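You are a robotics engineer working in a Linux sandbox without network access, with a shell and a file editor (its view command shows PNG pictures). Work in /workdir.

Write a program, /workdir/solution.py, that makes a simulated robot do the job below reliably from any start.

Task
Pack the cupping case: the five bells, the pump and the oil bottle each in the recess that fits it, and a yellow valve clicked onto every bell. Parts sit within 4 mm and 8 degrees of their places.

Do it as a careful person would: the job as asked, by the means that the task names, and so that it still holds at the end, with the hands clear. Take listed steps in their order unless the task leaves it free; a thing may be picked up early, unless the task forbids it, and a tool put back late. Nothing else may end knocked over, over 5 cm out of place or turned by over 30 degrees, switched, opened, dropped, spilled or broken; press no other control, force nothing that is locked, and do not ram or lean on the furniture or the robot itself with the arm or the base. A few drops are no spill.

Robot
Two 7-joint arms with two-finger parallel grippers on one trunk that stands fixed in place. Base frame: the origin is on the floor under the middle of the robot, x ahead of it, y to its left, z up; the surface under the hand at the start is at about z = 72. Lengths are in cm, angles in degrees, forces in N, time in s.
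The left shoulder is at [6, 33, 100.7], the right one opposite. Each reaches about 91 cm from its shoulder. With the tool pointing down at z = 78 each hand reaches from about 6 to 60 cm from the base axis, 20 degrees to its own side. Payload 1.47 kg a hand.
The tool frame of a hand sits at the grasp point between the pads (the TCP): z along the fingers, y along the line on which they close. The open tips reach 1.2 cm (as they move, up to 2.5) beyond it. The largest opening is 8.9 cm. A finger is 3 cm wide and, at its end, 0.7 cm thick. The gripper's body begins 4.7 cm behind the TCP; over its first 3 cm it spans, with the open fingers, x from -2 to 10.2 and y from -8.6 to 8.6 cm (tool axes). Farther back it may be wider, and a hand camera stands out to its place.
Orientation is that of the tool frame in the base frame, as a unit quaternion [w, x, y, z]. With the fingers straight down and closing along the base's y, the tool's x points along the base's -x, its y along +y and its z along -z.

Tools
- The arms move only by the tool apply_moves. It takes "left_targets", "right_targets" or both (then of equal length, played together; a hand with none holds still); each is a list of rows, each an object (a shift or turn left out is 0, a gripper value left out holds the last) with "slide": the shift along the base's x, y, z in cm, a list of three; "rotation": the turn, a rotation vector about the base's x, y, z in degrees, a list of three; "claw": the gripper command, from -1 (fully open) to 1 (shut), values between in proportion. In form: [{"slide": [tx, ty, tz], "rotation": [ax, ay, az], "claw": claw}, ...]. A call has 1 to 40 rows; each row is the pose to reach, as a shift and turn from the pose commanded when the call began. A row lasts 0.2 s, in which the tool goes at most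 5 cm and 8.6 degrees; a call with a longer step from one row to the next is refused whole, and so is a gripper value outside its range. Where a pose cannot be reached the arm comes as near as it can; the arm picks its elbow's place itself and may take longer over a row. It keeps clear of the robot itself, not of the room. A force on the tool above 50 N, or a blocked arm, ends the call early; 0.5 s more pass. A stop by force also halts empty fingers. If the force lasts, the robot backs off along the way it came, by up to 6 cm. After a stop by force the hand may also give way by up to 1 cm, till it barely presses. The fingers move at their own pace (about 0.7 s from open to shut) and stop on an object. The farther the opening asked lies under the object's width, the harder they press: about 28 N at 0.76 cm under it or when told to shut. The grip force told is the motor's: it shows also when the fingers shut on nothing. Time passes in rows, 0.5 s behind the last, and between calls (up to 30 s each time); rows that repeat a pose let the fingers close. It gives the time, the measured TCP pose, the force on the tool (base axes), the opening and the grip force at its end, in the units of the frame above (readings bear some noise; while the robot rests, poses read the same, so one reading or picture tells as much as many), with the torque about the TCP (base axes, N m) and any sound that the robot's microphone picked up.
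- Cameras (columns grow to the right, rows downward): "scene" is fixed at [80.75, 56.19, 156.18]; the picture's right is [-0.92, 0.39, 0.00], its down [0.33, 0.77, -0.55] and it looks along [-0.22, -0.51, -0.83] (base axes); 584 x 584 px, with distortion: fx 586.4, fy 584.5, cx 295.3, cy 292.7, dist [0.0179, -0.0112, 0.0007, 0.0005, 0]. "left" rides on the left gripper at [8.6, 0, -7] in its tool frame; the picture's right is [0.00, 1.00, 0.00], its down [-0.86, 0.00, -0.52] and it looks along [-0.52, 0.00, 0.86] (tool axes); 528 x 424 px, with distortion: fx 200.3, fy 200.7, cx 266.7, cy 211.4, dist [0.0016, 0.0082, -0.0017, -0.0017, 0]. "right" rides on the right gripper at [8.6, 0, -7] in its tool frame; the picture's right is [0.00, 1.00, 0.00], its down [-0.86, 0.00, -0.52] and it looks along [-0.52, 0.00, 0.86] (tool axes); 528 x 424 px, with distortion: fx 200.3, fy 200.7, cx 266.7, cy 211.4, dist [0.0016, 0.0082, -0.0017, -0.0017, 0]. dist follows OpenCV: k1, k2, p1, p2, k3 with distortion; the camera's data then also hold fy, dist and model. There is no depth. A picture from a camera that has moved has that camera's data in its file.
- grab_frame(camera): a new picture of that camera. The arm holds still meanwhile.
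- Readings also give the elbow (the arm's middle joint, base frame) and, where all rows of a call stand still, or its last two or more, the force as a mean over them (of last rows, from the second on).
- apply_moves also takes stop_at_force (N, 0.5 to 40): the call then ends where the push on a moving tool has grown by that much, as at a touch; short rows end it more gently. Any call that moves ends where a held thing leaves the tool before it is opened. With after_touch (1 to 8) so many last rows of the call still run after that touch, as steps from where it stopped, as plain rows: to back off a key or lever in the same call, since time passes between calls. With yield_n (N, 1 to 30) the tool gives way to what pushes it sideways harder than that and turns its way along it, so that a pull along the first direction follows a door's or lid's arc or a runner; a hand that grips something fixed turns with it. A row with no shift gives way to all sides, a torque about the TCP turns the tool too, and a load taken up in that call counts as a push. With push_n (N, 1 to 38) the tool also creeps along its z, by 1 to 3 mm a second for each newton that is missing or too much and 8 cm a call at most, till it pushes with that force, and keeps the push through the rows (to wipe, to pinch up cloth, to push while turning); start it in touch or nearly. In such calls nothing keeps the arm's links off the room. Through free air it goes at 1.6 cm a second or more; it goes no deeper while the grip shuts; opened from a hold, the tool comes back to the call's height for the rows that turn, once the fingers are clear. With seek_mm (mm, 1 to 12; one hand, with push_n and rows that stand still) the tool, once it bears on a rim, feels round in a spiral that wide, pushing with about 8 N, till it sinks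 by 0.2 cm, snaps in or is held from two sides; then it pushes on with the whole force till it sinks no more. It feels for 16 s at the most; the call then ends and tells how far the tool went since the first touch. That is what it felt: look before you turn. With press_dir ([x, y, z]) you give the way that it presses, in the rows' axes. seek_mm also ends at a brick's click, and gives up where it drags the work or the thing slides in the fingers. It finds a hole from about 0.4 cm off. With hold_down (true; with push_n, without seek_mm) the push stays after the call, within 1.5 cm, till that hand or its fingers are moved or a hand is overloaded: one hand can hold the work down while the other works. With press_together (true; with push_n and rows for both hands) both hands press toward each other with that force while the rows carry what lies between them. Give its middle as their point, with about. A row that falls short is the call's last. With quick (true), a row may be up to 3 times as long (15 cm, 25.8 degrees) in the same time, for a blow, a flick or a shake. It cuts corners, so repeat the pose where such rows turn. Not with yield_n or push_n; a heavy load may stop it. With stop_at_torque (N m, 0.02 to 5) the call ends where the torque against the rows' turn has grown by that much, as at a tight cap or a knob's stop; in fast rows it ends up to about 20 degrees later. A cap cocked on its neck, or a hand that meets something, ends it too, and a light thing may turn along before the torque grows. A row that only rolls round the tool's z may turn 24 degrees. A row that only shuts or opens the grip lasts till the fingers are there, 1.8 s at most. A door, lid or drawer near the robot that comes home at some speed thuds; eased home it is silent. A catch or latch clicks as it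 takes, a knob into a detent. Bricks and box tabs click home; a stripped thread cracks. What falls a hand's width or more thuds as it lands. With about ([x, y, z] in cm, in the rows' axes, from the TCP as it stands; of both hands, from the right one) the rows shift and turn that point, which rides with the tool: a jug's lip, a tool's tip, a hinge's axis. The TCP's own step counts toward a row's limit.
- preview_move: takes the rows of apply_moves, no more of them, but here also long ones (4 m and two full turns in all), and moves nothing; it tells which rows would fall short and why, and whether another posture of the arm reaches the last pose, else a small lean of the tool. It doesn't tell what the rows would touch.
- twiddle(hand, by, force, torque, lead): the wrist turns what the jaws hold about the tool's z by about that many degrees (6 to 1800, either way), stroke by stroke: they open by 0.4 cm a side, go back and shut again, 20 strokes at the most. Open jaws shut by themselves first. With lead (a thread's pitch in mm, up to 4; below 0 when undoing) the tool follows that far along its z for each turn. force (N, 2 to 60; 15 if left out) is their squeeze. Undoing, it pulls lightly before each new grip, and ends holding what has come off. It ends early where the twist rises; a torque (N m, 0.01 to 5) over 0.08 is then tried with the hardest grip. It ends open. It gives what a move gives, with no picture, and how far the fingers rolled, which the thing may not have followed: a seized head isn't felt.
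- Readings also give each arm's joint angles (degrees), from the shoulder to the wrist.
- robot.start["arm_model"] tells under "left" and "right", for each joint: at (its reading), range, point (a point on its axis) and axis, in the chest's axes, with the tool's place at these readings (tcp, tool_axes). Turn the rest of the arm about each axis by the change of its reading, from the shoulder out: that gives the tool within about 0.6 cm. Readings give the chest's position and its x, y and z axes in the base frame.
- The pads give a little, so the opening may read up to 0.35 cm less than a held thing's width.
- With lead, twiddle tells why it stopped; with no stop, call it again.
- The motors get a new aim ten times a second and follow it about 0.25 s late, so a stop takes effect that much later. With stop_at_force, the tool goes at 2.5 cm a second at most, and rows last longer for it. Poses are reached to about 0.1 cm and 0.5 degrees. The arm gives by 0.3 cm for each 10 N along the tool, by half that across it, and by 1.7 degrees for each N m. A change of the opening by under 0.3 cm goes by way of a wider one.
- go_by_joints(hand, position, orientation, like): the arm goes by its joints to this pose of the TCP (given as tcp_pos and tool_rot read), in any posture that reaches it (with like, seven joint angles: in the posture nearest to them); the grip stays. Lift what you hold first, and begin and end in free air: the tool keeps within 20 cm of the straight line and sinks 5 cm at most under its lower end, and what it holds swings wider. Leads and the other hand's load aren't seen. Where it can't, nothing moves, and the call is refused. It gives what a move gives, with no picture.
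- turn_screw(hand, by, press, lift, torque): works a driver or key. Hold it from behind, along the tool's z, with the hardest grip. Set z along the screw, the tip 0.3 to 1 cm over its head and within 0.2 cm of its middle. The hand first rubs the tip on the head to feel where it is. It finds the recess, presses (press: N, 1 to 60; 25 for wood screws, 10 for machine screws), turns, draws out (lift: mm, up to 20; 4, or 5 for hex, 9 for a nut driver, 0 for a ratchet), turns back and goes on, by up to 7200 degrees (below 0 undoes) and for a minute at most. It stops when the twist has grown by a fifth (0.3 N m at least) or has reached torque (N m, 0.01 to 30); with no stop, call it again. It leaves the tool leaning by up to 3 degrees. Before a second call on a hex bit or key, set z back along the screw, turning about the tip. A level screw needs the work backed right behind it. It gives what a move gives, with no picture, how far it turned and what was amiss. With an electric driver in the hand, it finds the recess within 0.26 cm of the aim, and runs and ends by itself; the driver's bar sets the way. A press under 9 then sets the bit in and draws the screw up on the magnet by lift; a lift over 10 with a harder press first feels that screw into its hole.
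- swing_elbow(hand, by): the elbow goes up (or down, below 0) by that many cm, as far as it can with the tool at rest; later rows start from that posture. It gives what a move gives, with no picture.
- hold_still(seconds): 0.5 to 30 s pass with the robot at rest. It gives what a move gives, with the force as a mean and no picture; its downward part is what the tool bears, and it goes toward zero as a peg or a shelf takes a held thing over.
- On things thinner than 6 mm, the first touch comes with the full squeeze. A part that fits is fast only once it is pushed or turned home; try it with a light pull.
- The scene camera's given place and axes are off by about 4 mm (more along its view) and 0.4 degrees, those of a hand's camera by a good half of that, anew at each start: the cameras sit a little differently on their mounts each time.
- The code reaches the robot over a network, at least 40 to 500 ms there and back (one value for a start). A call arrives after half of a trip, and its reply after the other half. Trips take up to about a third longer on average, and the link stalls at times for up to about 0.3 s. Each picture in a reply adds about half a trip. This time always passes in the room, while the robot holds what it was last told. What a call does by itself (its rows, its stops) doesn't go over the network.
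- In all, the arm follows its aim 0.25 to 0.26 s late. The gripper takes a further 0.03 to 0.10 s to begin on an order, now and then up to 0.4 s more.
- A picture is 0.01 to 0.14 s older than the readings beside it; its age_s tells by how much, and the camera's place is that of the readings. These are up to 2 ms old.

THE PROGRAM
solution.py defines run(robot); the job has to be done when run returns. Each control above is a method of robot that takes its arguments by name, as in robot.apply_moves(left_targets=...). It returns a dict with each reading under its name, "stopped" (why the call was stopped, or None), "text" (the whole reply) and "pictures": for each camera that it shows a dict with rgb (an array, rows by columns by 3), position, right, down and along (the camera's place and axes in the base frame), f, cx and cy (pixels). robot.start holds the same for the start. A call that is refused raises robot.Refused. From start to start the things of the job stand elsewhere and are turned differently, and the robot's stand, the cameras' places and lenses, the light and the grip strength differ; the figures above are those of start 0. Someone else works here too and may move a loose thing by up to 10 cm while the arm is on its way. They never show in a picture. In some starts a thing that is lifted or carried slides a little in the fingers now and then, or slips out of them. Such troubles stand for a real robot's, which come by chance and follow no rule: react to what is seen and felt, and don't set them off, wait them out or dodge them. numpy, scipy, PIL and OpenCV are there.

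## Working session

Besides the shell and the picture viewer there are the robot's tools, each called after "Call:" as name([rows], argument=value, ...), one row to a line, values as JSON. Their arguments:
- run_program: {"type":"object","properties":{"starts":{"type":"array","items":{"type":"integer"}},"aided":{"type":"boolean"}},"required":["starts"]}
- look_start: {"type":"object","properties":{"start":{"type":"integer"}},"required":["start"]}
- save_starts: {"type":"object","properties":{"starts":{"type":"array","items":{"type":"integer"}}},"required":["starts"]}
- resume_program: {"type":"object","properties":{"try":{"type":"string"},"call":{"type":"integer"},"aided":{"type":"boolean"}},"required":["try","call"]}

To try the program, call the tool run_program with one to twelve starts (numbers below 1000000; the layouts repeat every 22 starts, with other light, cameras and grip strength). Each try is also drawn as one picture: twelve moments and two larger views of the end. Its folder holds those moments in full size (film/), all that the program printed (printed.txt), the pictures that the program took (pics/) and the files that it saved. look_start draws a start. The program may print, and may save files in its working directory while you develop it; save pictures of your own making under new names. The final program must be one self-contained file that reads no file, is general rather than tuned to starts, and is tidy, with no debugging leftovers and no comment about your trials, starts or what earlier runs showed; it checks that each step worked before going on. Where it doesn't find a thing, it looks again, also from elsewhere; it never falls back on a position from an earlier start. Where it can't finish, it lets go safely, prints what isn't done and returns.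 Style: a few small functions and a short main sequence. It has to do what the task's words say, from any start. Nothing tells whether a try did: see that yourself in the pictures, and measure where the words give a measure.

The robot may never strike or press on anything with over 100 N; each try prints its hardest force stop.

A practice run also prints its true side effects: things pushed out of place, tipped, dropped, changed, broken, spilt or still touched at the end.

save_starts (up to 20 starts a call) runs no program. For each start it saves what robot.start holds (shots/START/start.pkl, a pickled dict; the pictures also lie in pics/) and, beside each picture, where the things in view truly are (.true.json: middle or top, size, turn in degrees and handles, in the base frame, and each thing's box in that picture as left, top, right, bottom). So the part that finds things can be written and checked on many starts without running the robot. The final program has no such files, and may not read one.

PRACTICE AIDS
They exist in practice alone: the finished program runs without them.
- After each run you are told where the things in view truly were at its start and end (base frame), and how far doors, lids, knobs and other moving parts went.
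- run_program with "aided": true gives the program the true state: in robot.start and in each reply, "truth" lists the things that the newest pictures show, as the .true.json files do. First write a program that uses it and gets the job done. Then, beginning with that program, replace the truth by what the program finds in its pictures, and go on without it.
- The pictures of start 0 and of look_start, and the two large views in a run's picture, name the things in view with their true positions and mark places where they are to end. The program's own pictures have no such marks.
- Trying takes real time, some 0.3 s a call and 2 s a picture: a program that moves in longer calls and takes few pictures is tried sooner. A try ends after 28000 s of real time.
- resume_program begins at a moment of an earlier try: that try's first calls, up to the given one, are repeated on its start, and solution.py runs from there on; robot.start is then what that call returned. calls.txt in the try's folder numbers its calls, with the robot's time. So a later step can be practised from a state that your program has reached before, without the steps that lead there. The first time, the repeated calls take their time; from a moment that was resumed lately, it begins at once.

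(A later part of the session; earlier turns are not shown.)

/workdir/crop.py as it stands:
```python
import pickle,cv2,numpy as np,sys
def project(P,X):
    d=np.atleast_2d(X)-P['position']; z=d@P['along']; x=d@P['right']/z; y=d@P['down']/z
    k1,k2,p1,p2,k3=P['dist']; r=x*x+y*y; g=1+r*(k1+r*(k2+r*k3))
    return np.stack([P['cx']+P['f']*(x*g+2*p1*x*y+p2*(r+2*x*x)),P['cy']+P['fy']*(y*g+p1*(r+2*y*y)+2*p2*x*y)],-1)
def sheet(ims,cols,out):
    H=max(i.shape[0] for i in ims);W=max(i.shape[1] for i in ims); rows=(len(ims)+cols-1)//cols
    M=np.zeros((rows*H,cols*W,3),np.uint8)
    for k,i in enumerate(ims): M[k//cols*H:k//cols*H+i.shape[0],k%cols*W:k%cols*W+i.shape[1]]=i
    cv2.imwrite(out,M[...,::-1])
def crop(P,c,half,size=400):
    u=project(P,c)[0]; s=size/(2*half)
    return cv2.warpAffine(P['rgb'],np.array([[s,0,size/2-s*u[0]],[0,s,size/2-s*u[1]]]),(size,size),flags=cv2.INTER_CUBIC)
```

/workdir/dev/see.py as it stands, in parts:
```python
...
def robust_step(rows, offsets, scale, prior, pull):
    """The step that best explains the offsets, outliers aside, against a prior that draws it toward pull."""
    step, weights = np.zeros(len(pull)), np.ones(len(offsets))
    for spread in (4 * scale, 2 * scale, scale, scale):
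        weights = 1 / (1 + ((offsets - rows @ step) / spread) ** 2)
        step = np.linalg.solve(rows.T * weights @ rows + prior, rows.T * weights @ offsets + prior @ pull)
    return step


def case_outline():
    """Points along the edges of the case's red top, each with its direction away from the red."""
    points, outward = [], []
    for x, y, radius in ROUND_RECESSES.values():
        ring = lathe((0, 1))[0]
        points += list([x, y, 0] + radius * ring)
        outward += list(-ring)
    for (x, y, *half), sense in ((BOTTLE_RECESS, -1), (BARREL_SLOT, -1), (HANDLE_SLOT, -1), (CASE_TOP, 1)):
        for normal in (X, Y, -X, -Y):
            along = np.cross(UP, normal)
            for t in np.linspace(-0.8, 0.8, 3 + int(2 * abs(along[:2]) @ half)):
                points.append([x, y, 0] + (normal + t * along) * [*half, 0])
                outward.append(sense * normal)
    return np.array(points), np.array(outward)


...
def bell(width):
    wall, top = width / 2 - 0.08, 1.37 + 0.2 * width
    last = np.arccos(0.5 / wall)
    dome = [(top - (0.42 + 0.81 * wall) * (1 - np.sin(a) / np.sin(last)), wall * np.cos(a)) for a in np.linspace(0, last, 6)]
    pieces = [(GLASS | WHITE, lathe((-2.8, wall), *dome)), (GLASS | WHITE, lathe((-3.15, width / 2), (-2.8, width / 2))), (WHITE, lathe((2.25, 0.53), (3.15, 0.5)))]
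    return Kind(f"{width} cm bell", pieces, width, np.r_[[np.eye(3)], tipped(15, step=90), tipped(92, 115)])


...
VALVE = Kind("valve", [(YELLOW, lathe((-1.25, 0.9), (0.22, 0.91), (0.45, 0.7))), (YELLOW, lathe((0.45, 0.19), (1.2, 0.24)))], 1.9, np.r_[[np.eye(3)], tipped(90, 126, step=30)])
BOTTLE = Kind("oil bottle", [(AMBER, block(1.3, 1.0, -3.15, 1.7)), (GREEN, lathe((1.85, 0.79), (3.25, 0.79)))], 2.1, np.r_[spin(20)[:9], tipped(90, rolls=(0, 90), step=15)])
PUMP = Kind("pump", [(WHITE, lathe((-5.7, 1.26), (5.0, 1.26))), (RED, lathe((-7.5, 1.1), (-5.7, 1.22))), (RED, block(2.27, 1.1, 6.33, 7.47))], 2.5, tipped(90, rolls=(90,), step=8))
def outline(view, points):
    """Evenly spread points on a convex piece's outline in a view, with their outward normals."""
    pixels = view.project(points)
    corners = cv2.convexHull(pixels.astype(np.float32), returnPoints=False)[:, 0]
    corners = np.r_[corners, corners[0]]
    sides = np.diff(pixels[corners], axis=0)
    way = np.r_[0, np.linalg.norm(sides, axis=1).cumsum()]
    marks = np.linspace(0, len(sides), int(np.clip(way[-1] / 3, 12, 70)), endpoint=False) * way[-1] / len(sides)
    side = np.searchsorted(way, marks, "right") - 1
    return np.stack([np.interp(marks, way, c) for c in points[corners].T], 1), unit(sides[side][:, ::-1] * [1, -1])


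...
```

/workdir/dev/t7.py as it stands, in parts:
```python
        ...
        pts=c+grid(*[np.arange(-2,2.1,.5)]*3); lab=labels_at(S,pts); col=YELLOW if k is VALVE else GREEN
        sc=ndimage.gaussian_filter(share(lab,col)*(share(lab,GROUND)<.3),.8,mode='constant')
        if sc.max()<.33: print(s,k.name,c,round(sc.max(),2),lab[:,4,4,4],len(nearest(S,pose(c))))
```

View /workdir/v/m1.png

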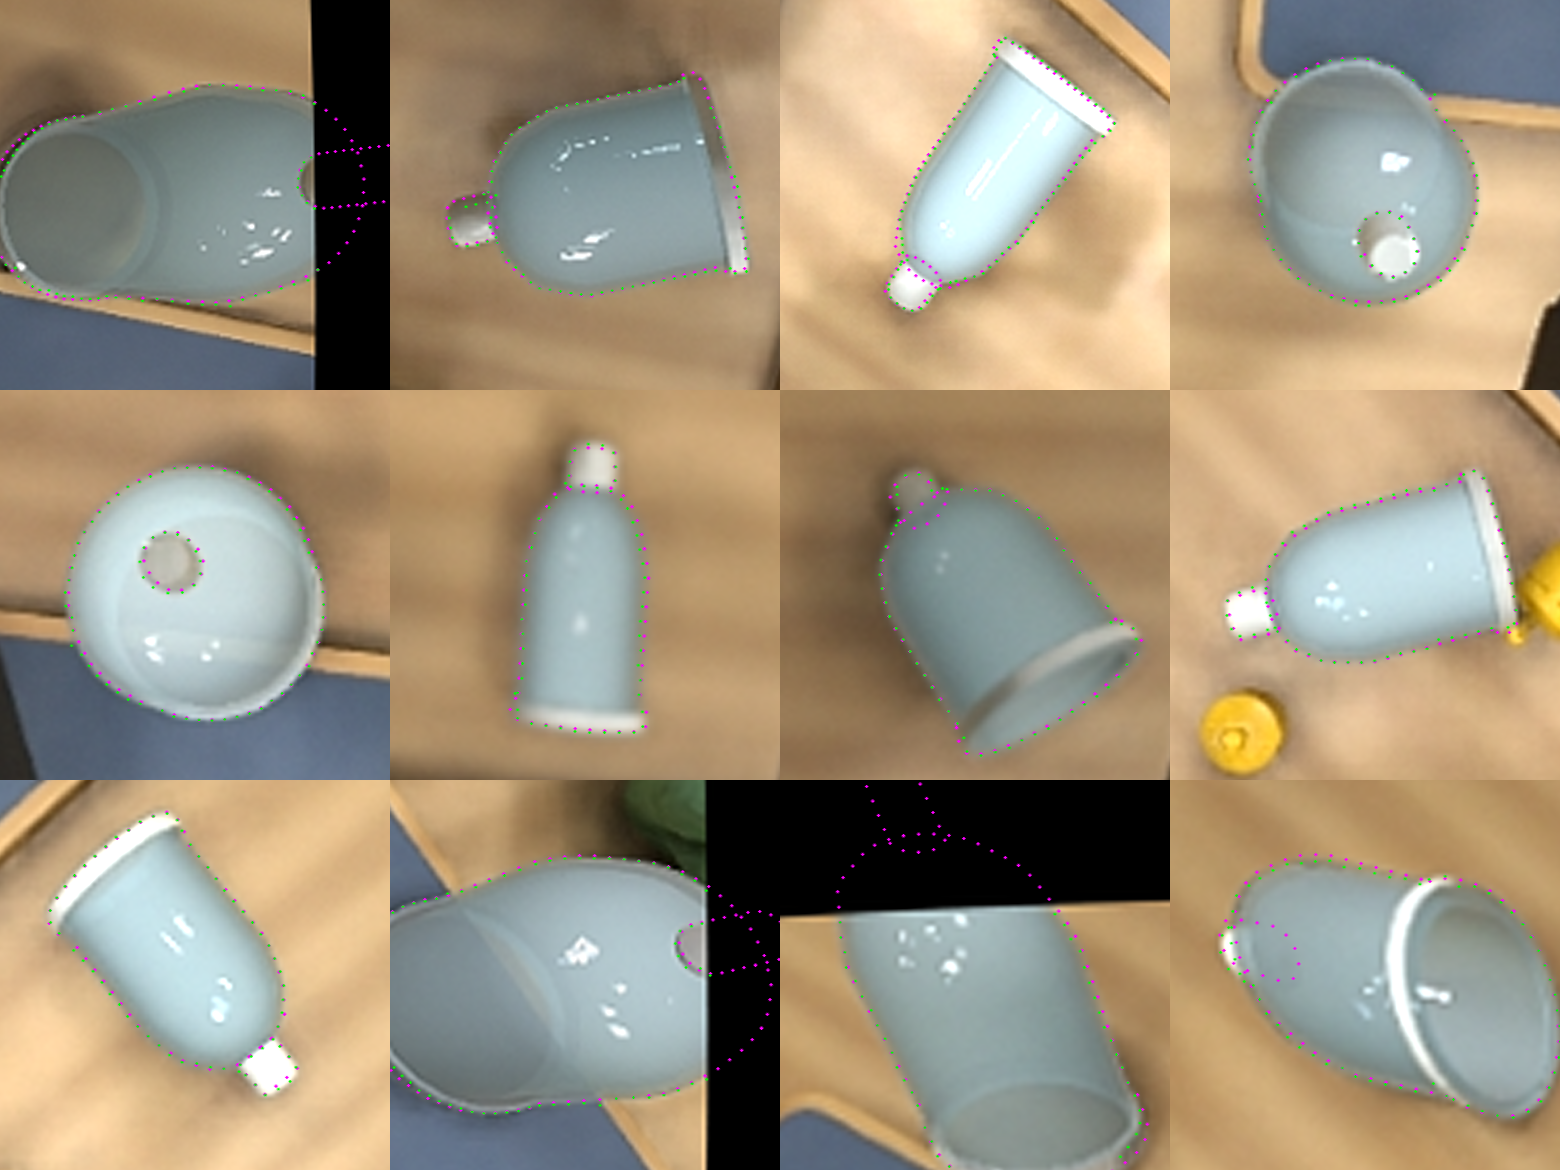

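```bash
cd /workdir && cat > dev/main.py <<'E'
"""Packs the cupping case.

The hand cameras survey the table, and a model of each part is fitted to its outline in the pictures. Each part is then
carried to its place, by way of a free spot if it has to be stood up or handed over. A last survey checks the result.
A pose is a 4 x 4 matrix in the base frame; lengths are in cm and angles in degrees.
"""
from collections import Counter, namedtuple
from functools import cache

import cv2
import numpy as np
from scipy import ndimage
from scipy.spatial.transform import Rotation

X, Y, UP = np.eye(3)
DOWNWARD = np.diag([1.0, -1.0, -1.0])
TABLE, BOARD_TOP, CASE_TOP, RECESS_FLOOR = 72.0, 72.9, 75.45, 74.1
SHOULDERS = {"left": np.array([6, 33, 100.7]), "right": np.array([6, -33, 100.7])}
PARKED_JOINTS = [0, -30, 0, 145, 0, 45, 0]
CABINET_FRONT, CABINET_BOTTOM = 21.5, 97.5
OPEN, FINGER_ROOM, PALM_ROW = 8.88, 1.1, 366
ROUNDS = 14

# The case seen from its middle. Round recesses: bell width: (x, y, radius). Others: (x, y, half length, half width).
ROUND_RECESSES = {5.8: (4.15, 8.93, 3.0), 5.1: (4.73, -0.5, 2.65), 4.4: (4.75, -9.45, 2.3), 3.7: (-3.0, 9.92, 1.95), 3.0: (-2.21, 2.97, 1.6)}
BOTTLE_RECESS, BARREL_SLOT, HANDLE_SLOT = (-1.81, -10.02, 1.16, 1.45), (-7.2, 0.25, 1.36, 6.9), (-7.2, -7.41, 2.45, 0.76)
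CASE_FACE = (0, 0, 10.5, 14)

# Survey poses of the left hand, mirrored for the right: x and y from the case's middle, z, twist, tilt.
SURVEY = [(-22, 26, 93, 0, 25), (3, 26, 91, 0, 35), (6, 4, 90, 0, 35), (-6, 0, 88, 60, 15), (-6, 0, 88, -60, 15), (-24, 2, 92, 0, 25)]

UNSEEN, WOOD, BLUE, RED, GLASS, WHITE, YELLOW, AMBER, GREEN, OTHER = (1 << k for k in range(10))
GROUND = WOOD | BLUE | RED
VALVE_HUE = np.array([0.79, 0.61, 0.08])


class Trouble(Exception):
    """A step did not work out; the table has to be looked over again."""


# Geometry

def turn(axis, degrees):
    return Rotation.from_rotvec(np.multiply.outer(degrees, axis), degrees=True).as_matrix()


def turn_vector(axes):
    return Rotation.from_matrix(axes).as_rotvec(degrees=True)


def pose(place=(0, 0, 0), axes=np.eye(3)):
    matrix = np.zeros(np.broadcast_shapes(np.shape(place)[:-1], np.shape(axes)[:-2]) + (4, 4))
    matrix[..., :3, :3], matrix[..., :3, 3], matrix[..., 3, 3] = axes, place, 1
    return matrix


def carry(at, points):
    return points @ np.swapaxes(at[..., :3, :3], -1, -2) + at[..., None, :3, 3]


def nudged(at, step):
    return pose(at[:3, 3] + step[:3], turn(step[3:], 1) @ at[:3, :3])


def raised(at, height):
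    return pose(UP * height) @ at


def distance(one, other):
    return np.linalg.norm(one[..., :3, 3] - other[..., :3, 3], axis=-1)


def unit(vectors):
    return vectors / np.maximum(np.linalg.norm(vectors, axis=-1, keepdims=True), 1e-9)


def grid(*axes):
    return np.stack(np.meshgrid(*axes, indexing="ij"), -1)


def pointing(heading, tilt):
    """Tool axes with the camera toward heading and the fingers tilted that way from straight down."""
    return turn(UP, heading) @ turn(Y, -tilt) @ DOWNWARD


def lathe(*rings):
    circle = turn(UP, np.arange(7.5, 360, 15)) @ X
    return np.array([radius * circle + z * UP for z, radius in rings])


def block(half_x, half_y, low, high, corner=0.25):
    return lathe((low, corner), (high, corner)) + np.sign(lathe((0, 1))) * [half_x - corner, half_y - corner, 0]


# The hand's shape, in the tool frame

def tip_depth(opening):
    return np.sqrt(5.5 ** 2 - (opening / 2 - 0.9) ** 2) - 3.0


def fingers(opening, section):
    """Points of both fingers, from a section of (distance out from the pad, distance back from the tip)."""
    return np.array([[(x, side * (opening / 2 + out), tip_depth(opening) - back) for out, back in section for x in np.linspace(-1.5, 1.5, 4)] for side in (-1, 1)])


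PAD = [(0, 0), (0.7, 0), (1.3, 0.8), (1.4, 2), (1.5, 3.1), (1.5, 4.2), (0, 1), (0, 2), (0, 3.1), (0, 4.2)]
KNUCKLE = [(0, 4.2), (1.5, 4.2), (2.4, 4.8), (3.2, 5.3), (4.0, 5.8), (4.8, 6.3), (4.2, 7.8), (0, 7.8)]
HOUSING = np.concatenate([
    [(x, y, z) for z, xs in ((-4.2, (-2.2, 0, 2.2)), (-6, (-3.2, 3.2)), (-8, (-3.6, 3.6)), (-11, (-4.2, 4.2)), (-14, (-4.5, 4.5))) for x in xs for y in np.linspace(-5.4, 5.4, 8)],
    [(x, y, z) for x, z in ((-4.8, -7.5), (-6.3, -7.5), (-6.3, -9.5), (-6.3, -12), (7, -6.8), (8.6, -5.8), (10.3, -5.7), (11.3, -7), (12, -8.6)) for y in np.linspace(-2.5, 2.5, 5)],
    lathe((-21, 8))[0] - 3.5 * X,
])


@cache
def hand_points(width):
    """The hand around a part of this width, from the approach till the fingers are shut on it."""
    return np.concatenate([*fingers(min(width + FINGER_ROOM, OPEN), PAD + KNUCKLE[2:]), *fingers(width, [(0.5, 0)]), HOUSING])


# The parts

def tipped(*angles, rolls=(0,), step=20):
    return [heading @ turn(Y, angle) @ turn(UP, roll) for angle in angles for roll in rolls for heading in turn(UP, np.arange(0, 360, step))]


class Kind:
    """A kind of part, about its middle and with z along its axis.

    pieces: convex rings of points with their colours; rests: the ways it can lie; spin: the turn about z that leaves it the same;
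    closings: (axis along which the fingers can close, width there, step of the approach angle); band: the stretch of z to hold it by.
    """

    def __init__(self, name, pieces, rests, spin, closings, band):
        self.name, self.pieces, self.rests, self.width = name, pieces, np.array(rests), closings[0][1]
        self.points = np.concatenate([rings.reshape(-1, 3) for _, rings in pieces])
        self.spins = pose(axes=turn(UP, np.arange(0, 360, spin)))
        options = [self.grasps_about(axis, width, angle, band) for axis, width, step in closings for angle in range(0, 360, step)]
        self.grasps, self.grasp_costs, self.grasp_widths = map(np.array, zip(*options))

    def grasps_about(self, axis, width, angle, band):
        """Tool poses of one orientation, each with a cost for how little of the part the pads would hold."""
        across = np.cross(axis, UP) if abs(axis[2]) < 0.5 else X
        axes = np.c_[across, axis, np.cross(across, axis)] @ turn(Y, angle)
        line = np.linspace(*band, 15)[:, None] * UP
        middle = line.mean(0) if abs(axis[2]) < 0.5 else np.zeros(3)
        offsets = grid(np.linspace(-1.2, 1.2, 7), [0], tip_depth(width) - np.arange(0, 2.8, 0.22)).reshape(-1, 3)
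        tools = pose(middle - offsets @ axes.T, axes)
        x, _, z = np.moveaxis(carry(np.linalg.inv(tools), line), -1, 0)
        held = (np.minimum(1.5 - abs(x), 2 - abs(tip_depth(width) - 2 - z)) / 0.7).clip(0, 1).mean(1) * (np.ptp(band) if abs(axis[2]) < 0.5 else 0.5)
        clear = carry(np.linalg.inv(tools), self.points)[..., 2].min(1) > -4
        return tools, np.where((held > 0.25) & clear, 1.2 / np.maximum(held, 0.25), np.inf), width


def bell(width):
    wall = width / 2 - 0.1
    dome = [(z, 0.5 + (wall - 0.5) * share) for z, share in ((-2.75, 1), (0.3, 1), (0.75, 0.93), (1.42, 0.75), (1.93, 0.42), (2.2, 0))]
    pieces = [(GLASS | WHITE, lathe(*dome)), (GLASS | WHITE, lathe((-3.17, width / 2), (-2.75, width / 2))), (WHITE, lathe((2.24, 0.53), (3.15, 0.5)))]
    ends = [(UP, 6.4, 360), (-UP, 6.4, 360)] * (width < 3.5)
    return Kind(f"{width} cm bell", pieces, [np.eye(3), *tipped(14, step=90), *tipped(91, 111)], 15, [(Y, width - 0.1, 5), *ends], (-2.7, 0.2))


BELLS = {width: bell(width) for width in ROUND_RECESSES}
VALVE = Kind("valve", [(YELLOW, lathe((-1.25, 0.9), (0.22, 0.91), (0.45, 0.7))), (YELLOW, lathe((0.45, 0.19), (1.2, 0.24)))],
             [np.eye(3), *tipped(90, 126, step=30)], 15, [(Y, 1.9, 5), (UP, 2.5, 360), (-UP, 2.5, 360)], (-1.25, 0.25))
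BOTTLE = Kind("oil bottle", [(AMBER, block(1.3, 1.0, -3.2, 1.7)), (GREEN, lathe((1.85, 0.79), (3.25, 0.79)))],
              [*tipped(0)[:9], *tipped(90, rolls=(0, 90), step=15)], 180, [(Y, 2.1, 5), (X, 2.7, 5), (UP, 6.5, 15), (-UP, 6.5, 15)], (-2.8, 1.6))
PUMP = Kind("pump", [(WHITE, lathe((-5.7, 1.26), (5.0, 1.26))), (RED, lathe((-7.5, 1.1), (-5.7, 1.22))), (RED, block(2.27, 1.1, 6.33, 7.47))],
            tipped(90, rolls=(90,), step=8), 180, [(turn(UP, roll) @ X, 2.5, 10) for roll in (0, -9, 9, -18, 18)], (-2.5, 2.5))

SEATS = {BELLS[width]: pose([x, y, RECESS_FLOOR + 3.2 - CASE_TOP]) for width, (x, y, _) in ROUND_RECESSES.items()}
SEATS[PUMP] = pose([BARREL_SLOT[0], -0.5, RECESS_FLOOR + 1.25 - CASE_TOP], turn(X, 90))
SEATS[BOTTLE] = pose([*BOTTLE_RECESS[:2], RECESS_FLOOR + 3.25 - CASE_TOP], turn(UP, 90))
VALVE_SEAT = pose(3.4 * UP)


def misfit(kind, at, goal):
    """How far a part is from its goal: across, in height and in angle."""
    offset = at[:3, 3] - goal[:3, 3]
    if len(kind.spins) > 2:
        return np.hypot(*offset[:2]), offset[2], np.degrees(np.arccos(min(1, at[:3, 2] @ goal[:3, 2])))
    return np.hypot(*offset[:2]), offset[2], np.linalg.norm(turn_vector((goal @ kind.spins)[:, :3, :3] @ at[:3, :3].T), axis=1).min()


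# Pictures

def colour_gains(pictures):
    """Gains that take the camera's colour cast out, judged by the wood and the board."""
    pixels = np.concatenate([picture["rgb"][:240:3, ::3].reshape(-1, 3) for picture in pictures]) + 1.0
    red, blue = np.log(pixels[:, ::2] / pixels[:, 1:2]).T
    wood, board = pixels[(red > 0) & (red < 0.45) & (blue < -0.12) & (blue > -0.7)], pixels[(blue - red > 0.1) & (blue > 0)]
    if min(len(wood), len(board)) < 50:
        return np.ones(3)
    return np.sqrt([190, 155, 110] / np.median(wood, 0) * [96, 110, 130] / np.median(board, 0))


def label_colours(rgb):
    log = np.log(cv2.GaussianBlur(rgb.astype(np.float32), (0, 0), 0.7) + 4)
    red, blue, light = log[..., 0] - log[..., 1], log[..., 2] - log[..., 1], log.max(2)
    rules = {
        UNSEEN: light < 2.5,
        GREEN: (red < 0) & (blue < -0.07) & (red + blue < -0.17),
        RED: (red > 0.42) & (blue > -0.3),
        YELLOW: (red > 0.1) & (red < 0.42) & (blue < -0.85),
        AMBER: (red > 0.38) | (red > 0.29) & (light < 4.95),
        BLUE: (red < -0.03) & (blue > 0.095),
        GLASS: (red < -0.03) & (red > -0.25),
        WHITE: (abs(red) < 0.1) & (abs(blue) < 0.14),
        WOOD: (red > 0.08) & (abs(blue + 1.6 * red) < 0.22),
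    }
    return np.select(list(rules.values()), list(rules), OTHER).astype(np.uint16)


def hull_of(pixels):
    return cv2.convexHull(pixels.clip(-2000, 2000).round().astype(np.int32))


class View:
    """An undistorted, colour-labelled picture of a hand camera, with the hand itself masked out."""

    def __init__(self, picture, gains, mount):
        self.hand = picture["hand"]
        self.lens = np.array([[picture["f"], 0, picture["cx"]], [0, picture["fy"], picture["cy"]], [0, 0, 1]])
        maps = cv2.initUndistortRectifyMap(self.lens, np.array(picture["dist"]), None, self.lens, picture["rgb"].shape[1::-1], cv2.CV_32FC1)
        self.rgb = cv2.remap((picture["rgb"] * gains).clip(0, 255 * min(1, *gains)).round().astype(np.uint8), *maps, cv2.INTER_CUBIC)
        self.nominal = pose(picture["position"], np.array([picture[axis] for axis in ("right", "down", "along")]).T)
        self.mount(mount)
        hand = np.zeros(self.rgb.shape[:2], np.uint8)
        for piece in (*fingers(picture["opening"], PAD), *fingers(picture["opening"], KNUCKLE)):
            cv2.fillConvexPoly(hand, hull_of(self.project(carry(picture["tool"], piece))), 1)
        self.labels = label_colours(self.rgb)
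        self.labels[(cv2.dilate(hand, np.ones((17, 17))) > 0) & (self.rgb.max(2) < 75)] = UNSEEN
        self.labels[PALM_ROW:] = self.labels[0] = self.labels[:, [0, -1]] = UNSEEN

    def mount(self, error):
        at = self.nominal @ nudged(pose(), error)
        self.place, self.axes = at[:3, 3], at[:3, :3]

    def project(self, points):
        rays = (points - self.place) @ (self.axes @ self.lens.T)
        return rays[..., :2] / np.maximum(rays[..., 2:], 0.01)

    def label_at(self, pixels):
        rows, columns = self.labels.shape
        return self.labels[(pixels[..., 1] + 0.5).clip(0, rows - 1).astype(int), (pixels[..., 0] + 0.5).clip(0, columns - 1).astype(int)]

    def shows(self, at):
        return self.label_at(self.project(at[:3, 3])) != UNSEEN and (at[:3, 3] - self.place) @ self.axes[:, 2] > 5


def labels_at(views, points):
    return np.array([view.label_at(view.project(points)) for view in views])


def share(labels, colours):
    """Of the views that see a point, the share that see it in one of these colours."""
    return ((labels & colours) > 0).sum(0) / ((labels != UNSEEN).sum(0) + 0.3)


def nearest(views, at, count=5):
    return sorted((view for view in views if view.shows(at)), key=lambda view: np.linalg.norm(view.place - at[:3, 3]))[:count]


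# Fitting outlines to edges

Edges = namedtuple("Edges", "points rates offsets found seen")


def find_edges(view, points, normals, reach, colours=None):
    """Looks up to reach px along each normal for the border of these colours, or else of the case's bright red top.

    offsets tell how far out it lies (px), rates how many px that changes for each cm the point moves along x, y and z.
    """
    def beside(mask, outward):
        return ndimage.convolve1d((mask > 0) * 1.0, ([0] * 8 + [0.2] * 5)[::-1 if outward else 1], 1, mode="nearest")

    pixels, steps, each = view.project(points), np.arange(-reach - 3, reach + 3.1, 0.5), np.arange(len(points))
    probes = (pixels[:, None] + steps[:, None] * normals[:, None]).astype(np.float32)
    labels = view.label_at(probes)
    slope = 2 * ndimage.gaussian_filter1d(cv2.remap(view.rgb, probes[..., 0], probes[..., 1], cv2.INTER_LINEAR) * 1.0, 1.5, 1, 1, mode="nearest")
    if colours is None:
        strength = (slope[..., 1] - slope[..., 0]) * (beside(labels & RED, False) > 0.7) * (beside(labels & (GLASS | YELLOW), True) < 0.5)
    else:
        shading = 0.85 * (slope @ VALVE_HUE)[..., None] * VALVE_HUE * (colours == YELLOW)
        strength = np.linalg.norm(slope - shading, axis=2) * (beside(labels & colours, False) - beside(labels & colours, True))
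    strength = strength.clip(0) * ~ndimage.maximum_filter1d(labels == UNSEEN, 9, 1)
    best = (strength * np.exp(-(steps / reach) ** 2))[:, 6:-6].argmax(1) + 6
    before, peak, after = (strength[each, best + k] for k in (-1, 0, 1))
    offsets = steps[best] + (0.25 * (after - before) / np.maximum(2 * peak - before - after, 1e-6)).clip(-0.5, 0.5)
    rates = np.stack([((view.project(points + 0.01 * axis) - pixels) * normals).sum(1) * 100 for axis in np.eye(3)], 1)
    hidden = (labels[:, abs(steps) < 2.1] == UNSEEN).any(1) | (colours == RED) & (labels[:, -1] == RED)
    return Edges(points, rates, offsets, peak > 3, ~hidden)


def outline(view, points):
    """Evenly spread points on a convex piece's outline in a view, with their outward normals."""
    pixels = view.project(points)
    corners = cv2.convexHull(pixels.astype(np.float32), returnPoints=False)[:, 0]
    corners = np.r_[corners, corners[0]]
    sides = np.diff(pixels[corners], axis=0)
    way = np.r_[0, np.linalg.norm(sides, axis=1).cumsum()]
    marks = np.linspace(0, way[-1], int(np.clip(way[-1] / 3, 8, 70)), endpoint=False)
    normals = unit(sides[np.searchsorted(way, marks, "right") - 1][:, ::-1] * [1, -1])
    return np.stack([np.interp(marks, way, column) for column in points[corners].T], 1), normals


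def outlines(view, kind, at):
    """Each piece's outline, less what lies within another piece of the same colour."""
    pieces = [(colours, *outline(view, carry(at, rings.reshape(-1, 3)))) for colours, rings in kind.pieces]
    for colours, points, normals in pieces:
        free = np.ones(len(points), bool)
        for other_colours, others, sides in pieces:
            if other_colours == colours and others is not points:
                free &= (view.project(points) @ sides.T - (view.project(others) * sides).sum(1)).max(1) > 0
        if free.any():
            yield colours, points[free], normals[free]


def joined(edges):
    return Edges(*map(np.concatenate, zip(*edges)))


def part_edges(view, kind, at, reach):
    pixels = max(2, round(reach * view.lens[0, 0] / max(5, (at[:3, 3] - view.place) @ view.axes[:, 2])))
    return joined(find_edges(view, points, normals, pixels, colours) for colours, points, normals in outlines(view, kind, at))


def levers(edges, pivot):
    """How the found edges' offsets change with a shift and a turn about the pivot."""
    return np.c_[edges.rates, np.radians(np.cross(edges.points - pivot, edges.rates))][edges.found]


def robust_step(rows, offsets, scale, prior, pull):
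    """The step that best explains the offsets, outliers aside, against a prior that draws it toward pull."""
    step = np.zeros(len(pull))
    for spread in (4 * scale, 2 * scale, scale, scale):
        weighted = rows.T / (1 + ((offsets - rows @ step) / spread) ** 2)
        step = np.linalg.solve(weighted @ rows + prior, weighted @ offsets + prior @ pull)
    return step


def fit(views, kind, start, spread, frame=np.eye(3)):
    """Moves a part from start, which is trusted to spread (cm, then degrees, along frame's axes), onto its edges."""
    axes = np.kron(np.eye(2), frame)
    at, moved, prior = start, np.zeros(6), 4 * axes / np.square(spread) @ axes.T
    for reach in (0.6, 0.4, 0.25, 0.15, 0.15):
        edges = joined(part_edges(view, kind, at, reach) for view in views)
        step = robust_step(levers(edges, at[:3, 3]), edges.offsets[edges.found], 4 * reach, prior, -moved)
        at, moved = nudged(at, step), moved + step
    return at


def support(views, kind, at):
    """The share of the part's visible outline that lies on an edge of its colours."""
    edges = joined(part_edges(view, kind, at, 0.25) for view in views)
    close = abs(edges.offsets) < np.maximum(1, 0.1 * np.linalg.norm(edges.rates, axis=1))
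    return (edges.found & edges.seen & close).sum() / (edges.seen.sum() + 10)


@cache
def case_outline():
    """Points along the edges of the case's red top, each with its direction away from the red."""
    ring = lathe((0, 1))[0]
    marks = [([x, y, 0] + radius * way, -way) for x, y, radius in ROUND_RECESSES.values() for way in ring]
    for (x, y, *half), sense in ((BOTTLE_RECESS, -1), (BARREL_SLOT, -1), (HANDLE_SLOT, -1), (CASE_FACE, 1)):
        for way, along in ((X, Y), (Y, X), (-X, Y), (-Y, X)):
            marks += [([x, y, 0] + (way + t * along) * [*half, 0], sense * way) for t in np.linspace(-0.8, 0.8, 3 + int(2 * along[:2] @ half))]
    return np.array(marks).transpose(1, 0, 2)


def case_edges(view, case, reach):
    points, outward = carry(case, case_outline()[0]), case_outline()[1] @ case[:3, :3].T
    along = view.project(points + 0.01 * np.cross(UP, outward)) - view.project(points)
    return find_edges(view, points, unit(along[:, ::-1] * [-1, 1]), reach)


def fit_case(views, case, mounts, play=0.35):
    """Fits the case's pose, and within play the cameras' errors on their mounts, to the case's edges."""
    prior, errors = np.diag(1 / np.r_[1, 1, 1e-4, 1e-3, 1e-3, 3, [play] * 12] ** 2), np.zeros((2, 6))
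    for reach in (7, 5, 4, 3, 2, 2):
        rows, offsets = [], []
        for view in views:
            edges = case_edges(view, case, reach)
            own = (-levers(edges, view.place).reshape(-1, 2, 3) @ view.axes).reshape(-1, 6)
            rows.append(np.hstack([levers(edges, case[:3, 3])] + [own * (hand == view.hand) for hand in mounts]))
            offsets += list(edges.offsets[edges.found])
        step = robust_step(np.vstack(rows), np.array(offsets), reach / 5, prior, -np.r_[np.zeros(6), errors.ravel()])
        case, errors = nudged(case, step[:6]), errors + step[6:].reshape(2, 6)
        fitted = {hand: mounts[hand] + error for hand, error in zip(mounts, errors)}
        for view in views:
            view.mount(fitted[view.hand])
    return case, fitted, (np.abs(offsets) < 0.7).sum()


# Height maps of the table

CELL, CORNER = 0.25, np.array([20.0, -70.0])
PLAN = grid(np.arange(CORNER[0], 110, CELL), np.arange(CORNER[1], 70, CELL), [0.0])[:, :, 0]


def height_at(heights, points):
    cells = ((points[..., :2] - CORNER) / CELL + 0.5).astype(np.int32)
    return heights[cells[..., 0].clip(0, len(heights) - 1), cells[..., 1].clip(0, heights.shape[1] - 1)]


def draw(heights, points, height):
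    cv2.fillConvexPoly(heights, hull_of((points.reshape(-1, 3)[:, 1::-1] - CORNER[::-1]) / CELL), float(height))


def disc(radius):
    return cv2.getStructuringElement(cv2.MORPH_ELLIPSE, (2 * round(radius / CELL) + 1,) * 2)


def rectangle_of(views, colour, height):
    """The pose and half sizes of the rectangle around the largest patch of a colour; its long side is along y."""
    mask = share(labels_at(views, PLAN + height * UP), colour) > 0.5
    patches, count = ndimage.label(cv2.morphologyEx(mask.astype(np.uint8), cv2.MORPH_OPEN, disc(0.25)))
    if not count:
        raise Trouble("the case and its board are not in sight")
    middle, size, angle = cv2.minAreaRect(np.argwhere(patches == np.bincount(patches[patches > 0]).argmax()).astype(np.int32))
    heading = (angle + 90 * (size[0] > size[1]) + 90) % 180 - 90
    return pose([*(CORNER + np.array(middle) * CELL), height], turn(UP, heading)), np.sort(size) * CELL / 2


def ground_heights(views, case):
    heights = np.full(PLAN.shape[:2], TABLE, np.float32)
    board, half = rectangle_of(views, BLUE, BOARD_TOP)
    draw(heights, carry(board, block(*half + 0.4, 0, 0)), BOARD_TOP)
    draw(heights, carry(case, block(10.9, 14.4, 0, 0)), CASE_TOP)
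    for x, y, radius in ROUND_RECESSES.values():
        draw(heights, carry(case, lathe((0, radius - CELL)) + [x, y, 0]), RECESS_FLOOR)
    for x, y, *half in (BOTTLE_RECESS, BARREL_SLOT, HANDLE_SLOT):
        draw(heights, carry(case, block(*np.array(half) - CELL, 0, 0) + [x, y, 0]), RECESS_FLOOR)
    return heights


def cloth_heights(points, labels, ground):
    """The heights of things beside the board that are neither wood nor as small as a part."""
    filled = (share(labels, OTHER | GREEN | YELLOW | BLUE) > 0.55) & (share(labels, WOOD) < 0.2) & (height_at(ground, points) == TABLE)
    tops, heights = (filled * points[..., 2]).max(2), np.zeros_like(ground)
    cells = ((points[:, :, 0, :2] - CORNER) / CELL + 0.5).astype(int).clip(0, np.array(ground.shape) - 1)
    heights[cells[..., 0], cells[..., 1]] = tops
    return cv2.morphologyEx(cv2.dilate(heights, np.ones((3, 3))), cv2.MORPH_OPEN, disc(2.25))


# Finding the parts

class Part:
    def __init__(self, kind, at, views, handicap=0.0):
        self.kind, self.at, self.views = kind, at, views
        self.score = support(views, kind, at) - handicap


def peaks(points, score, blur, apart, count):
    score = ndimage.gaussian_filter(score, blur / 0.5, mode="constant")
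    points, score = points[score > 0.18], score[score > 0.18]
    while score.any() and count:
        top = points[score.argmax()]
        score, count = score * (np.linalg.norm(points - top, axis=1) > apart), count - 1
        yield top


def guesses(views, kind, seed, anchor):
    """The few poses, with anchor (a place on the part's axis) near seed, in which the part covers most of its own colours."""
    shifts = grid((-0.3, 0.3), (-0.3, 0.3), np.linspace(-3, 3, 7) if kind is PUMP else (-0.5, 0, 0.5)).reshape(-1, 3) - anchor * UP
    poses, score = pose(seed, kind.rests)[:, None] @ pose(shifts), 0
    for colours, rings in kind.pieces:
        middle = rings.mean((0, 1))
        labels = labels_at(views, carry(poses, np.concatenate([middle + (rings[:, ::4].reshape(-1, 3) - middle) * scale for scale in (0.45, 0.85)])))
        score += (share(labels, colours) - share(labels, GROUND & ~colours)).mean(-1) * np.ptp(rings, axis=(0, 1)).prod() ** 0.3
    best = np.argsort(-score.max(1))[:6 if kind is VALVE else 3 if kind in (BOTTLE, PUMP) else 1]
    return [poses[k, score[k].argmax()] for k in {0, *best}]


def interpretations(views, kind, start, floor):
    """A part fitted freely from start, and one fitted as resting on the floor in the way that start does."""
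    def gap(at):
        points = carry(at, kind.points)
        return (points[:, 2] - height_at(floor, points)).min()

    free = fit(views, kind, start, [1, 1, 1, 15, 15, 15])
    resting = pose(free[:3, 3], start[:3, :3])
    resting = fit(views, kind, raised(resting, -gap(resting)), [1, 1, 0.02, 0.3, 0.3, 20])
    return [Part(kind, free, views, 0.07 + 0.5 * max(0, -gap(free) - 0.15)), Part(kind, resting, views)]


def seated(views, kind, goal):
    return Part(kind, fit(views, kind, goal, [0.2, 0.2, 0.3 if kind is VALVE and len(views) > 1 else 0.03, 1, 1, 2]), views)


def distinct(candidates):
    """The best candidates that do not overlap, no more of a kind than there are."""
    parts = []
    for part in sorted(candidates, key=lambda part: -part.score):
        apart = all(distance(part.at, other.at) > (0.75 * min(part.kind.width, other.kind.width)) + 0.3 * abs(part.kind.width - other.kind.width) for other in parts)
        if part.score > 0.33 and apart and sum(other.kind is part.kind for other in parts) < (len(BELLS) if part.kind is VALVE else 1):
            parts.append(part)
    return parts


class Table:
    """What a survey shows: the case, the ground, the cloths and the parts."""

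    def __init__(self, views, case):
        self.case, self.ground = case, ground_heights(views, case)
        self.floor = cv2.erode(self.ground, disc(0.25))
        points = grid(np.arange(26, case[0, 3] + 31, 0.5), case[1, 3] + np.arange(-52, 52, 0.5), TABLE + np.arange(0.25, 10.5, 0.5))
        labels = labels_at(views, points)
        self.cloth = cloth_heights(points, labels, self.ground)
        solid = (share(labels, GROUND) < 0.3) & (height_at(self.cloth, points) == 0) & (points[..., 2] > height_at(self.floor, points))
        candidates = [seated(near, kind, case @ seat) for kind, seat in SEATS.items() if (near := nearest(views, case @ seat))]
        for kinds, colour, anchor, *size in ((BELLS.values(), GLASS, -0.5, 0.8, 4, 8), ([VALVE], YELLOW, -0.4, 0.4, 1.8, 12), ([BOTTLE], GREEN, 2.5, 0.4, 2, 4), ([PUMP], WHITE, -0.3, 0.7, 4, 4)):
            for seed in peaks(points, share(labels, colour) * solid, *size):
                near = nearest(views, pose(seed))
                for kind in kinds if len(near) > 1 else ():
                    for start in guesses(near, kind, seed, anchor):
                        candidates += interpretations(near, kind, start, self.floor)
        necks = [part.at @ VALVE_SEAT for part in distinct(candidates) if part.kind in BELLS.values()]
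        self.parts = distinct(candidates + [seated(near, VALVE, neck) for neck in necks if (near := nearest(views, neck))])

    def heights(self, without=None):
        tops = np.zeros_like(self.ground)
        rings = [carry(part.at, piece) for part in self.parts if part is not without for _, piece in part.kind.pieces]
        for section in sorted((piece[k:k + 2] for piece in rings for k in range(len(piece) - 1)), key=lambda section: section[..., 2].max()):
            draw(tops, section, section[..., 2].max())
        return np.maximum(self.ground, tops)

    def airspace(self, without=None):
        return cv2.dilate(np.maximum(self.heights(without), self.cloth), disc(2.5))

    def free_spot(self, part):
        """A flat, roomy place on the table that both hands reach."""
        heights = np.maximum(self.heights(part), self.cloth)
        level = ndimage.distance_transform_edt(cv2.morphologyEx(heights, cv2.MORPH_GRADIENT, disc(0.25)) == 0) * CELL
        room = ndimage.distance_transform_edt(heights < BOARD_TOP + 0.1) * CELL
        score = level.clip(0, 4.5) + 0.6 * room.clip(0, 11) - 0.15 * np.linalg.norm(PLAN - 45 * X, axis=2)
        best = np.unravel_index(np.where(PLAN[..., 0] > self.case[0, 3] - 29, score, -np.inf).argmax(), score.shape)
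        return PLAN[best] + heights[best] * UP

    def goal_of(self, kind):
        return self.case @ SEATS[kind]

    def part_at(self, kind, goal):
        for part in self.parts:
            across, height, angle = misfit(kind, part.at, goal)
            if part.kind is kind and across < 0.3 and abs(height) < 0.27 and angle < 6:
                return part

    def valve_goal(self, kind):
        bell = self.part_at(kind, self.goal_of(kind))
        return bell and pose(bell.at[:3, 3]) @ VALVE_SEAT

    def is_done(self, job):
        goal = self.valve_goal(job.bell) if job.kind is VALVE else self.goal_of(job.kind)
        return goal is not None and self.part_at(job.kind, goal) is not None


Job = namedtuple("Job", "name kind bell")
JOBS = [Job(f"{kind.name} into its recess", kind, None) for kind in SEATS] + [Job(f"valve onto the {kind.name}", VALVE, kind) for kind in BELLS.values()]
E
cat > dev/util.py <<'E'
import sys,pickle,glob,time; sys.path[:0]=['/workdir/dev','/workdir']
import numpy as np,cv2
from crop import sheet
import main as M
from main import *
np.set_printoptions(precision=2,suppress=True,linewidth=170,legacy='1.25')
PAL={1:(0,0,0),2:(190,150,100),4:(40,60,160),8:(200,0,0),16:(0,220,220),32:(255,255,255),64:(255,255,0),128:(255,120,0),256:(0,160,0),512:(255,0,255)}
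LUT=np.zeros((1025,3),np.uint8)
for k,v in PAL.items(): LUT[k]=v
STARTS=(0,3,4,6,9,11,17,18,27,31,36,37)
def load(s): return pickle.load(open(f'/workdir/runs/007_start{s}/log.pkl','rb'))
def mkviews(L):
    g={cam:colour_gains([P for P in L if P['cam']==cam and P['tag'] in('survey','case')]) for cam in('left','right')}
    V=[]
    for P in L:
        if P['cam']=='scene': continue
        v=View(dict(P,hand=P['cam'],tool=pose(*P['tool']),opening=P['width']),g[P['cam']],np.zeros(6)); v.tag=P['tag']; V.append(v)
    C=[v for v in V if v.tag in ('survey','case')]
    case,m,n=fit_case(C,rectangle_of(C,RED,CASE_TOP)[0],{'left':np.zeros(6),'right':np.zeros(6)})
    for v in V: v.mount(m[v.hand])
    return V,C,case
def truths(L):
    T={}
    for P in L:
        for t in P['truth']: T[(t['name'],tuple(t.get('centre',[0])))]=t
    return list(T.values())
def kind_of(t):
    n=t['name']
    return BELLS[t['size'][0]] if 'bell' in n else VALVE if 'valve' in n else BOTTLE if 'bottle' in n else PUMP if 'pump' in n else None
def tilt_of(kind,at): return np.degrees(np.arccos(np.clip(at[2,2] if kind is not PUMP else abs(at[2,1]),-1,1)))
def show(v,kind,at,size=300,lab=False,zoom=1.45):
    c=at[:3,3]; H=np.ptp(kind.points,axis=0).max()
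    u=v.project(c); k=size/(zoom*H*200/((c-v.place)@v.axes[:,2])); A=np.array([[k,0,size/2-k*u[0]],[0,k,size/2-k*u[1]]])
    im=cv2.warpAffine(v.rgb,A,(size,size),flags=cv2.INTER_CUBIC) if not lab else cv2.warpAffine(LUT[v.labels],A,(size,size),flags=0)
    for col,p,n in outlines(v,kind,at):
        e=find_edges(v,p,n,2,col)
        for q,o,ff,nn in zip(v.project(p),e.offsets,e.found,n):
            cv2.circle(im,tuple(((A@[*q,1])*8).round().astype(int)),8,(255,0,255) if not lab else (128,0,128),-1,16,3)
            if ff: cv2.circle(im,tuple(((A@[*(q+o*nn),1])*8).round().astype(int)),6,(0,255,0),-1,16,3)
    return im
def hmap(T):
    h=np.maximum(T.heights(),T.cloth)[::-1,::-1]
    return cv2.applyColorMap(((h-71.5)*22).clip(0,255).astype(np.uint8),cv2.COLORMAP_TURBO)[...,::-1]
E
cat > dev/t6.py <<'E'
from util import *
err={}; ims=[]
for s in STARTS:
    L=load(s); V,S,case=mkviews(L); T=[t for t in truths(L) if kind_of(t)]
    t0=time.time(); W=Table(S,case); out=[]; ims.append(hmap(W))
    pickle.dump((case,W.ground,W.cloth,[(p.kind.name,p.at) for p in W.parts]),open(f'/workdir/dev/table{s}.pkl','wb'))
    for p in W.parts:
        t=min([t for t in T if kind_of(t) is p.kind],key=lambda t:np.linalg.norm(p.at[:3,3]-t['centre'])); e=p.at[:3,3]-t['centre']
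        tilt=tilt_of(p.kind,p.at)
        err.setdefault(p.kind.name,[]).append([*e,tilt-t['tilt'],p.score])
        if np.linalg.norm(e)>.25 or abs(tilt-t['tilt'])>5 or p.score<.45: out.append((p.kind.name,p.at[:3,3].round(1),e.round(2),round(tilt),t['tilt'],round(p.score,2),len(p.views)))
    print(s,len(W.parts),len(T),'t %.1f'%(time.time()-t0),[(t['name'],t['centre']) for t in T if min(np.linalg.norm(p.at[:3,3]-t['centre']) for p in W.parts)>1])
    for o in out: print('    ',*o)
for k,e in err.items(): print(k,np.median(e,0),1.48*np.median(abs(e-np.median(e,0)),0),np.min(e,0)[-1].round(2))
sheet(ims,3,'/workdir/v/m1.png')
E
time python dev/t6.py
```

```text
0 12 12 t 8.7 []
     valve [59.5  5.4 74.1] [0.08 0.04 0.04] 16 0 0.56 5
     valve [72.9 -6.5 73.8] [-0.02 -0.17 -0.3 ] 126 0 0.5 5
3 12 12 t 8.3 []
     4.4 cm bell [83.2 17.9 75.5] [-0.02 -0.08  0.28] 2 0 0.74 5
     valve [40.6 15.6 73.2] [ 0.15 -0.05  0.04] 9 0 0.7 5
     valve [ 71.5 -31.1  72.9] [-0.5   0.22 -0.  ] 126 90 0.59 4
4 12 12 t 6.4 []
     valve [54.2  4.3 74.1] [-0.06  0.02 -0.04] 9 0 0.65 5
6 12 12 t 8.0 []
9 12 13 t 8.5 [('small cupping bell', [60.5, -23.9, 76.1])]
     valve [43.8  9.5 72.8] [-0.01 -0.07 -0.1 ] 115 90 0.69 5
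11 12 12 t 7.7 []
17 12 12 t 9.1 []
     valve [54.   7.8 74.1] [ 0.04 -0.06  0.  ] 8 0 0.62 5
     valve [45.2  3.1 73.2] [0.05 0.02 0.05] 7 0 0.58 5
18 12 12 t 7.7 []
     valve [43.5 -7.3 72.7] [-0.03  0.09 -0.24] 110 90 0.59 5
27 12 12 t 7.5 []
     valve [ 55.6 -11.8  74.2] [0.04 0.11 0.07] 10 0 0.72 5
     oil bottle [59.6 30.8 76.1] [-0.01  0.01  0.  ] 0 0 0.42 2
31 12 12 t 7.2 []
     valve [43.9  9.6 72.9] [ 0.11 -0.04 -0.  ] 126 90 0.64 5
     valve [ 44.5 -20.7  72.7] [ 0.04 -0.07 -0.17] 118 90 0.53 3
36 11 12 t 7.6 [('mugwort oil bottle', [73.2, 39.2, 73.3])]
37 11 12 t 8.3 [('mugwort oil bottle', [41.9, 7.2, 73.0])]
4.4 cm bell [-0.01  0.02 -0.03  0.03  0.82] [0.04 0.04 0.   0.02 0.04] 0.74
5.1 cm bell [-0.01  0.03 -0.03  0.03  0.85] [0.04 0.05 0.   0.03 0.02] 0.79
3.7 cm bell [-0.02 -0.01 -0.02  0.03  0.81] [0.04 0.03 0.01 0.04 0.03] 0.69
5.8 cm bell [ 0.01 -0.01 -0.02  0.04  0.83] [0.04 0.03 0.   0.02 0.03] 0.77
valve [-0.01  0.02  0.05  0.01  0.65] [0.05 0.06 0.   0.   0.09] 0.49
3.0 cm bell [ 0.   -0.02 -0.03  0.04  0.8 ] [0.04 0.06 0.   0.03 0.02] 0.66
pump [0.   0.01 0.04 0.06 0.67] [0.02 0.04 0.02 0.08 0.11] 0.58
oil bottle [-0.01  0.01  0.    0.05  0.56] [0.04 0.02 0.   0.04 0.06] 0.42
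real	1m49.411s
user	1m42.564s
sys	0m1.240s
```

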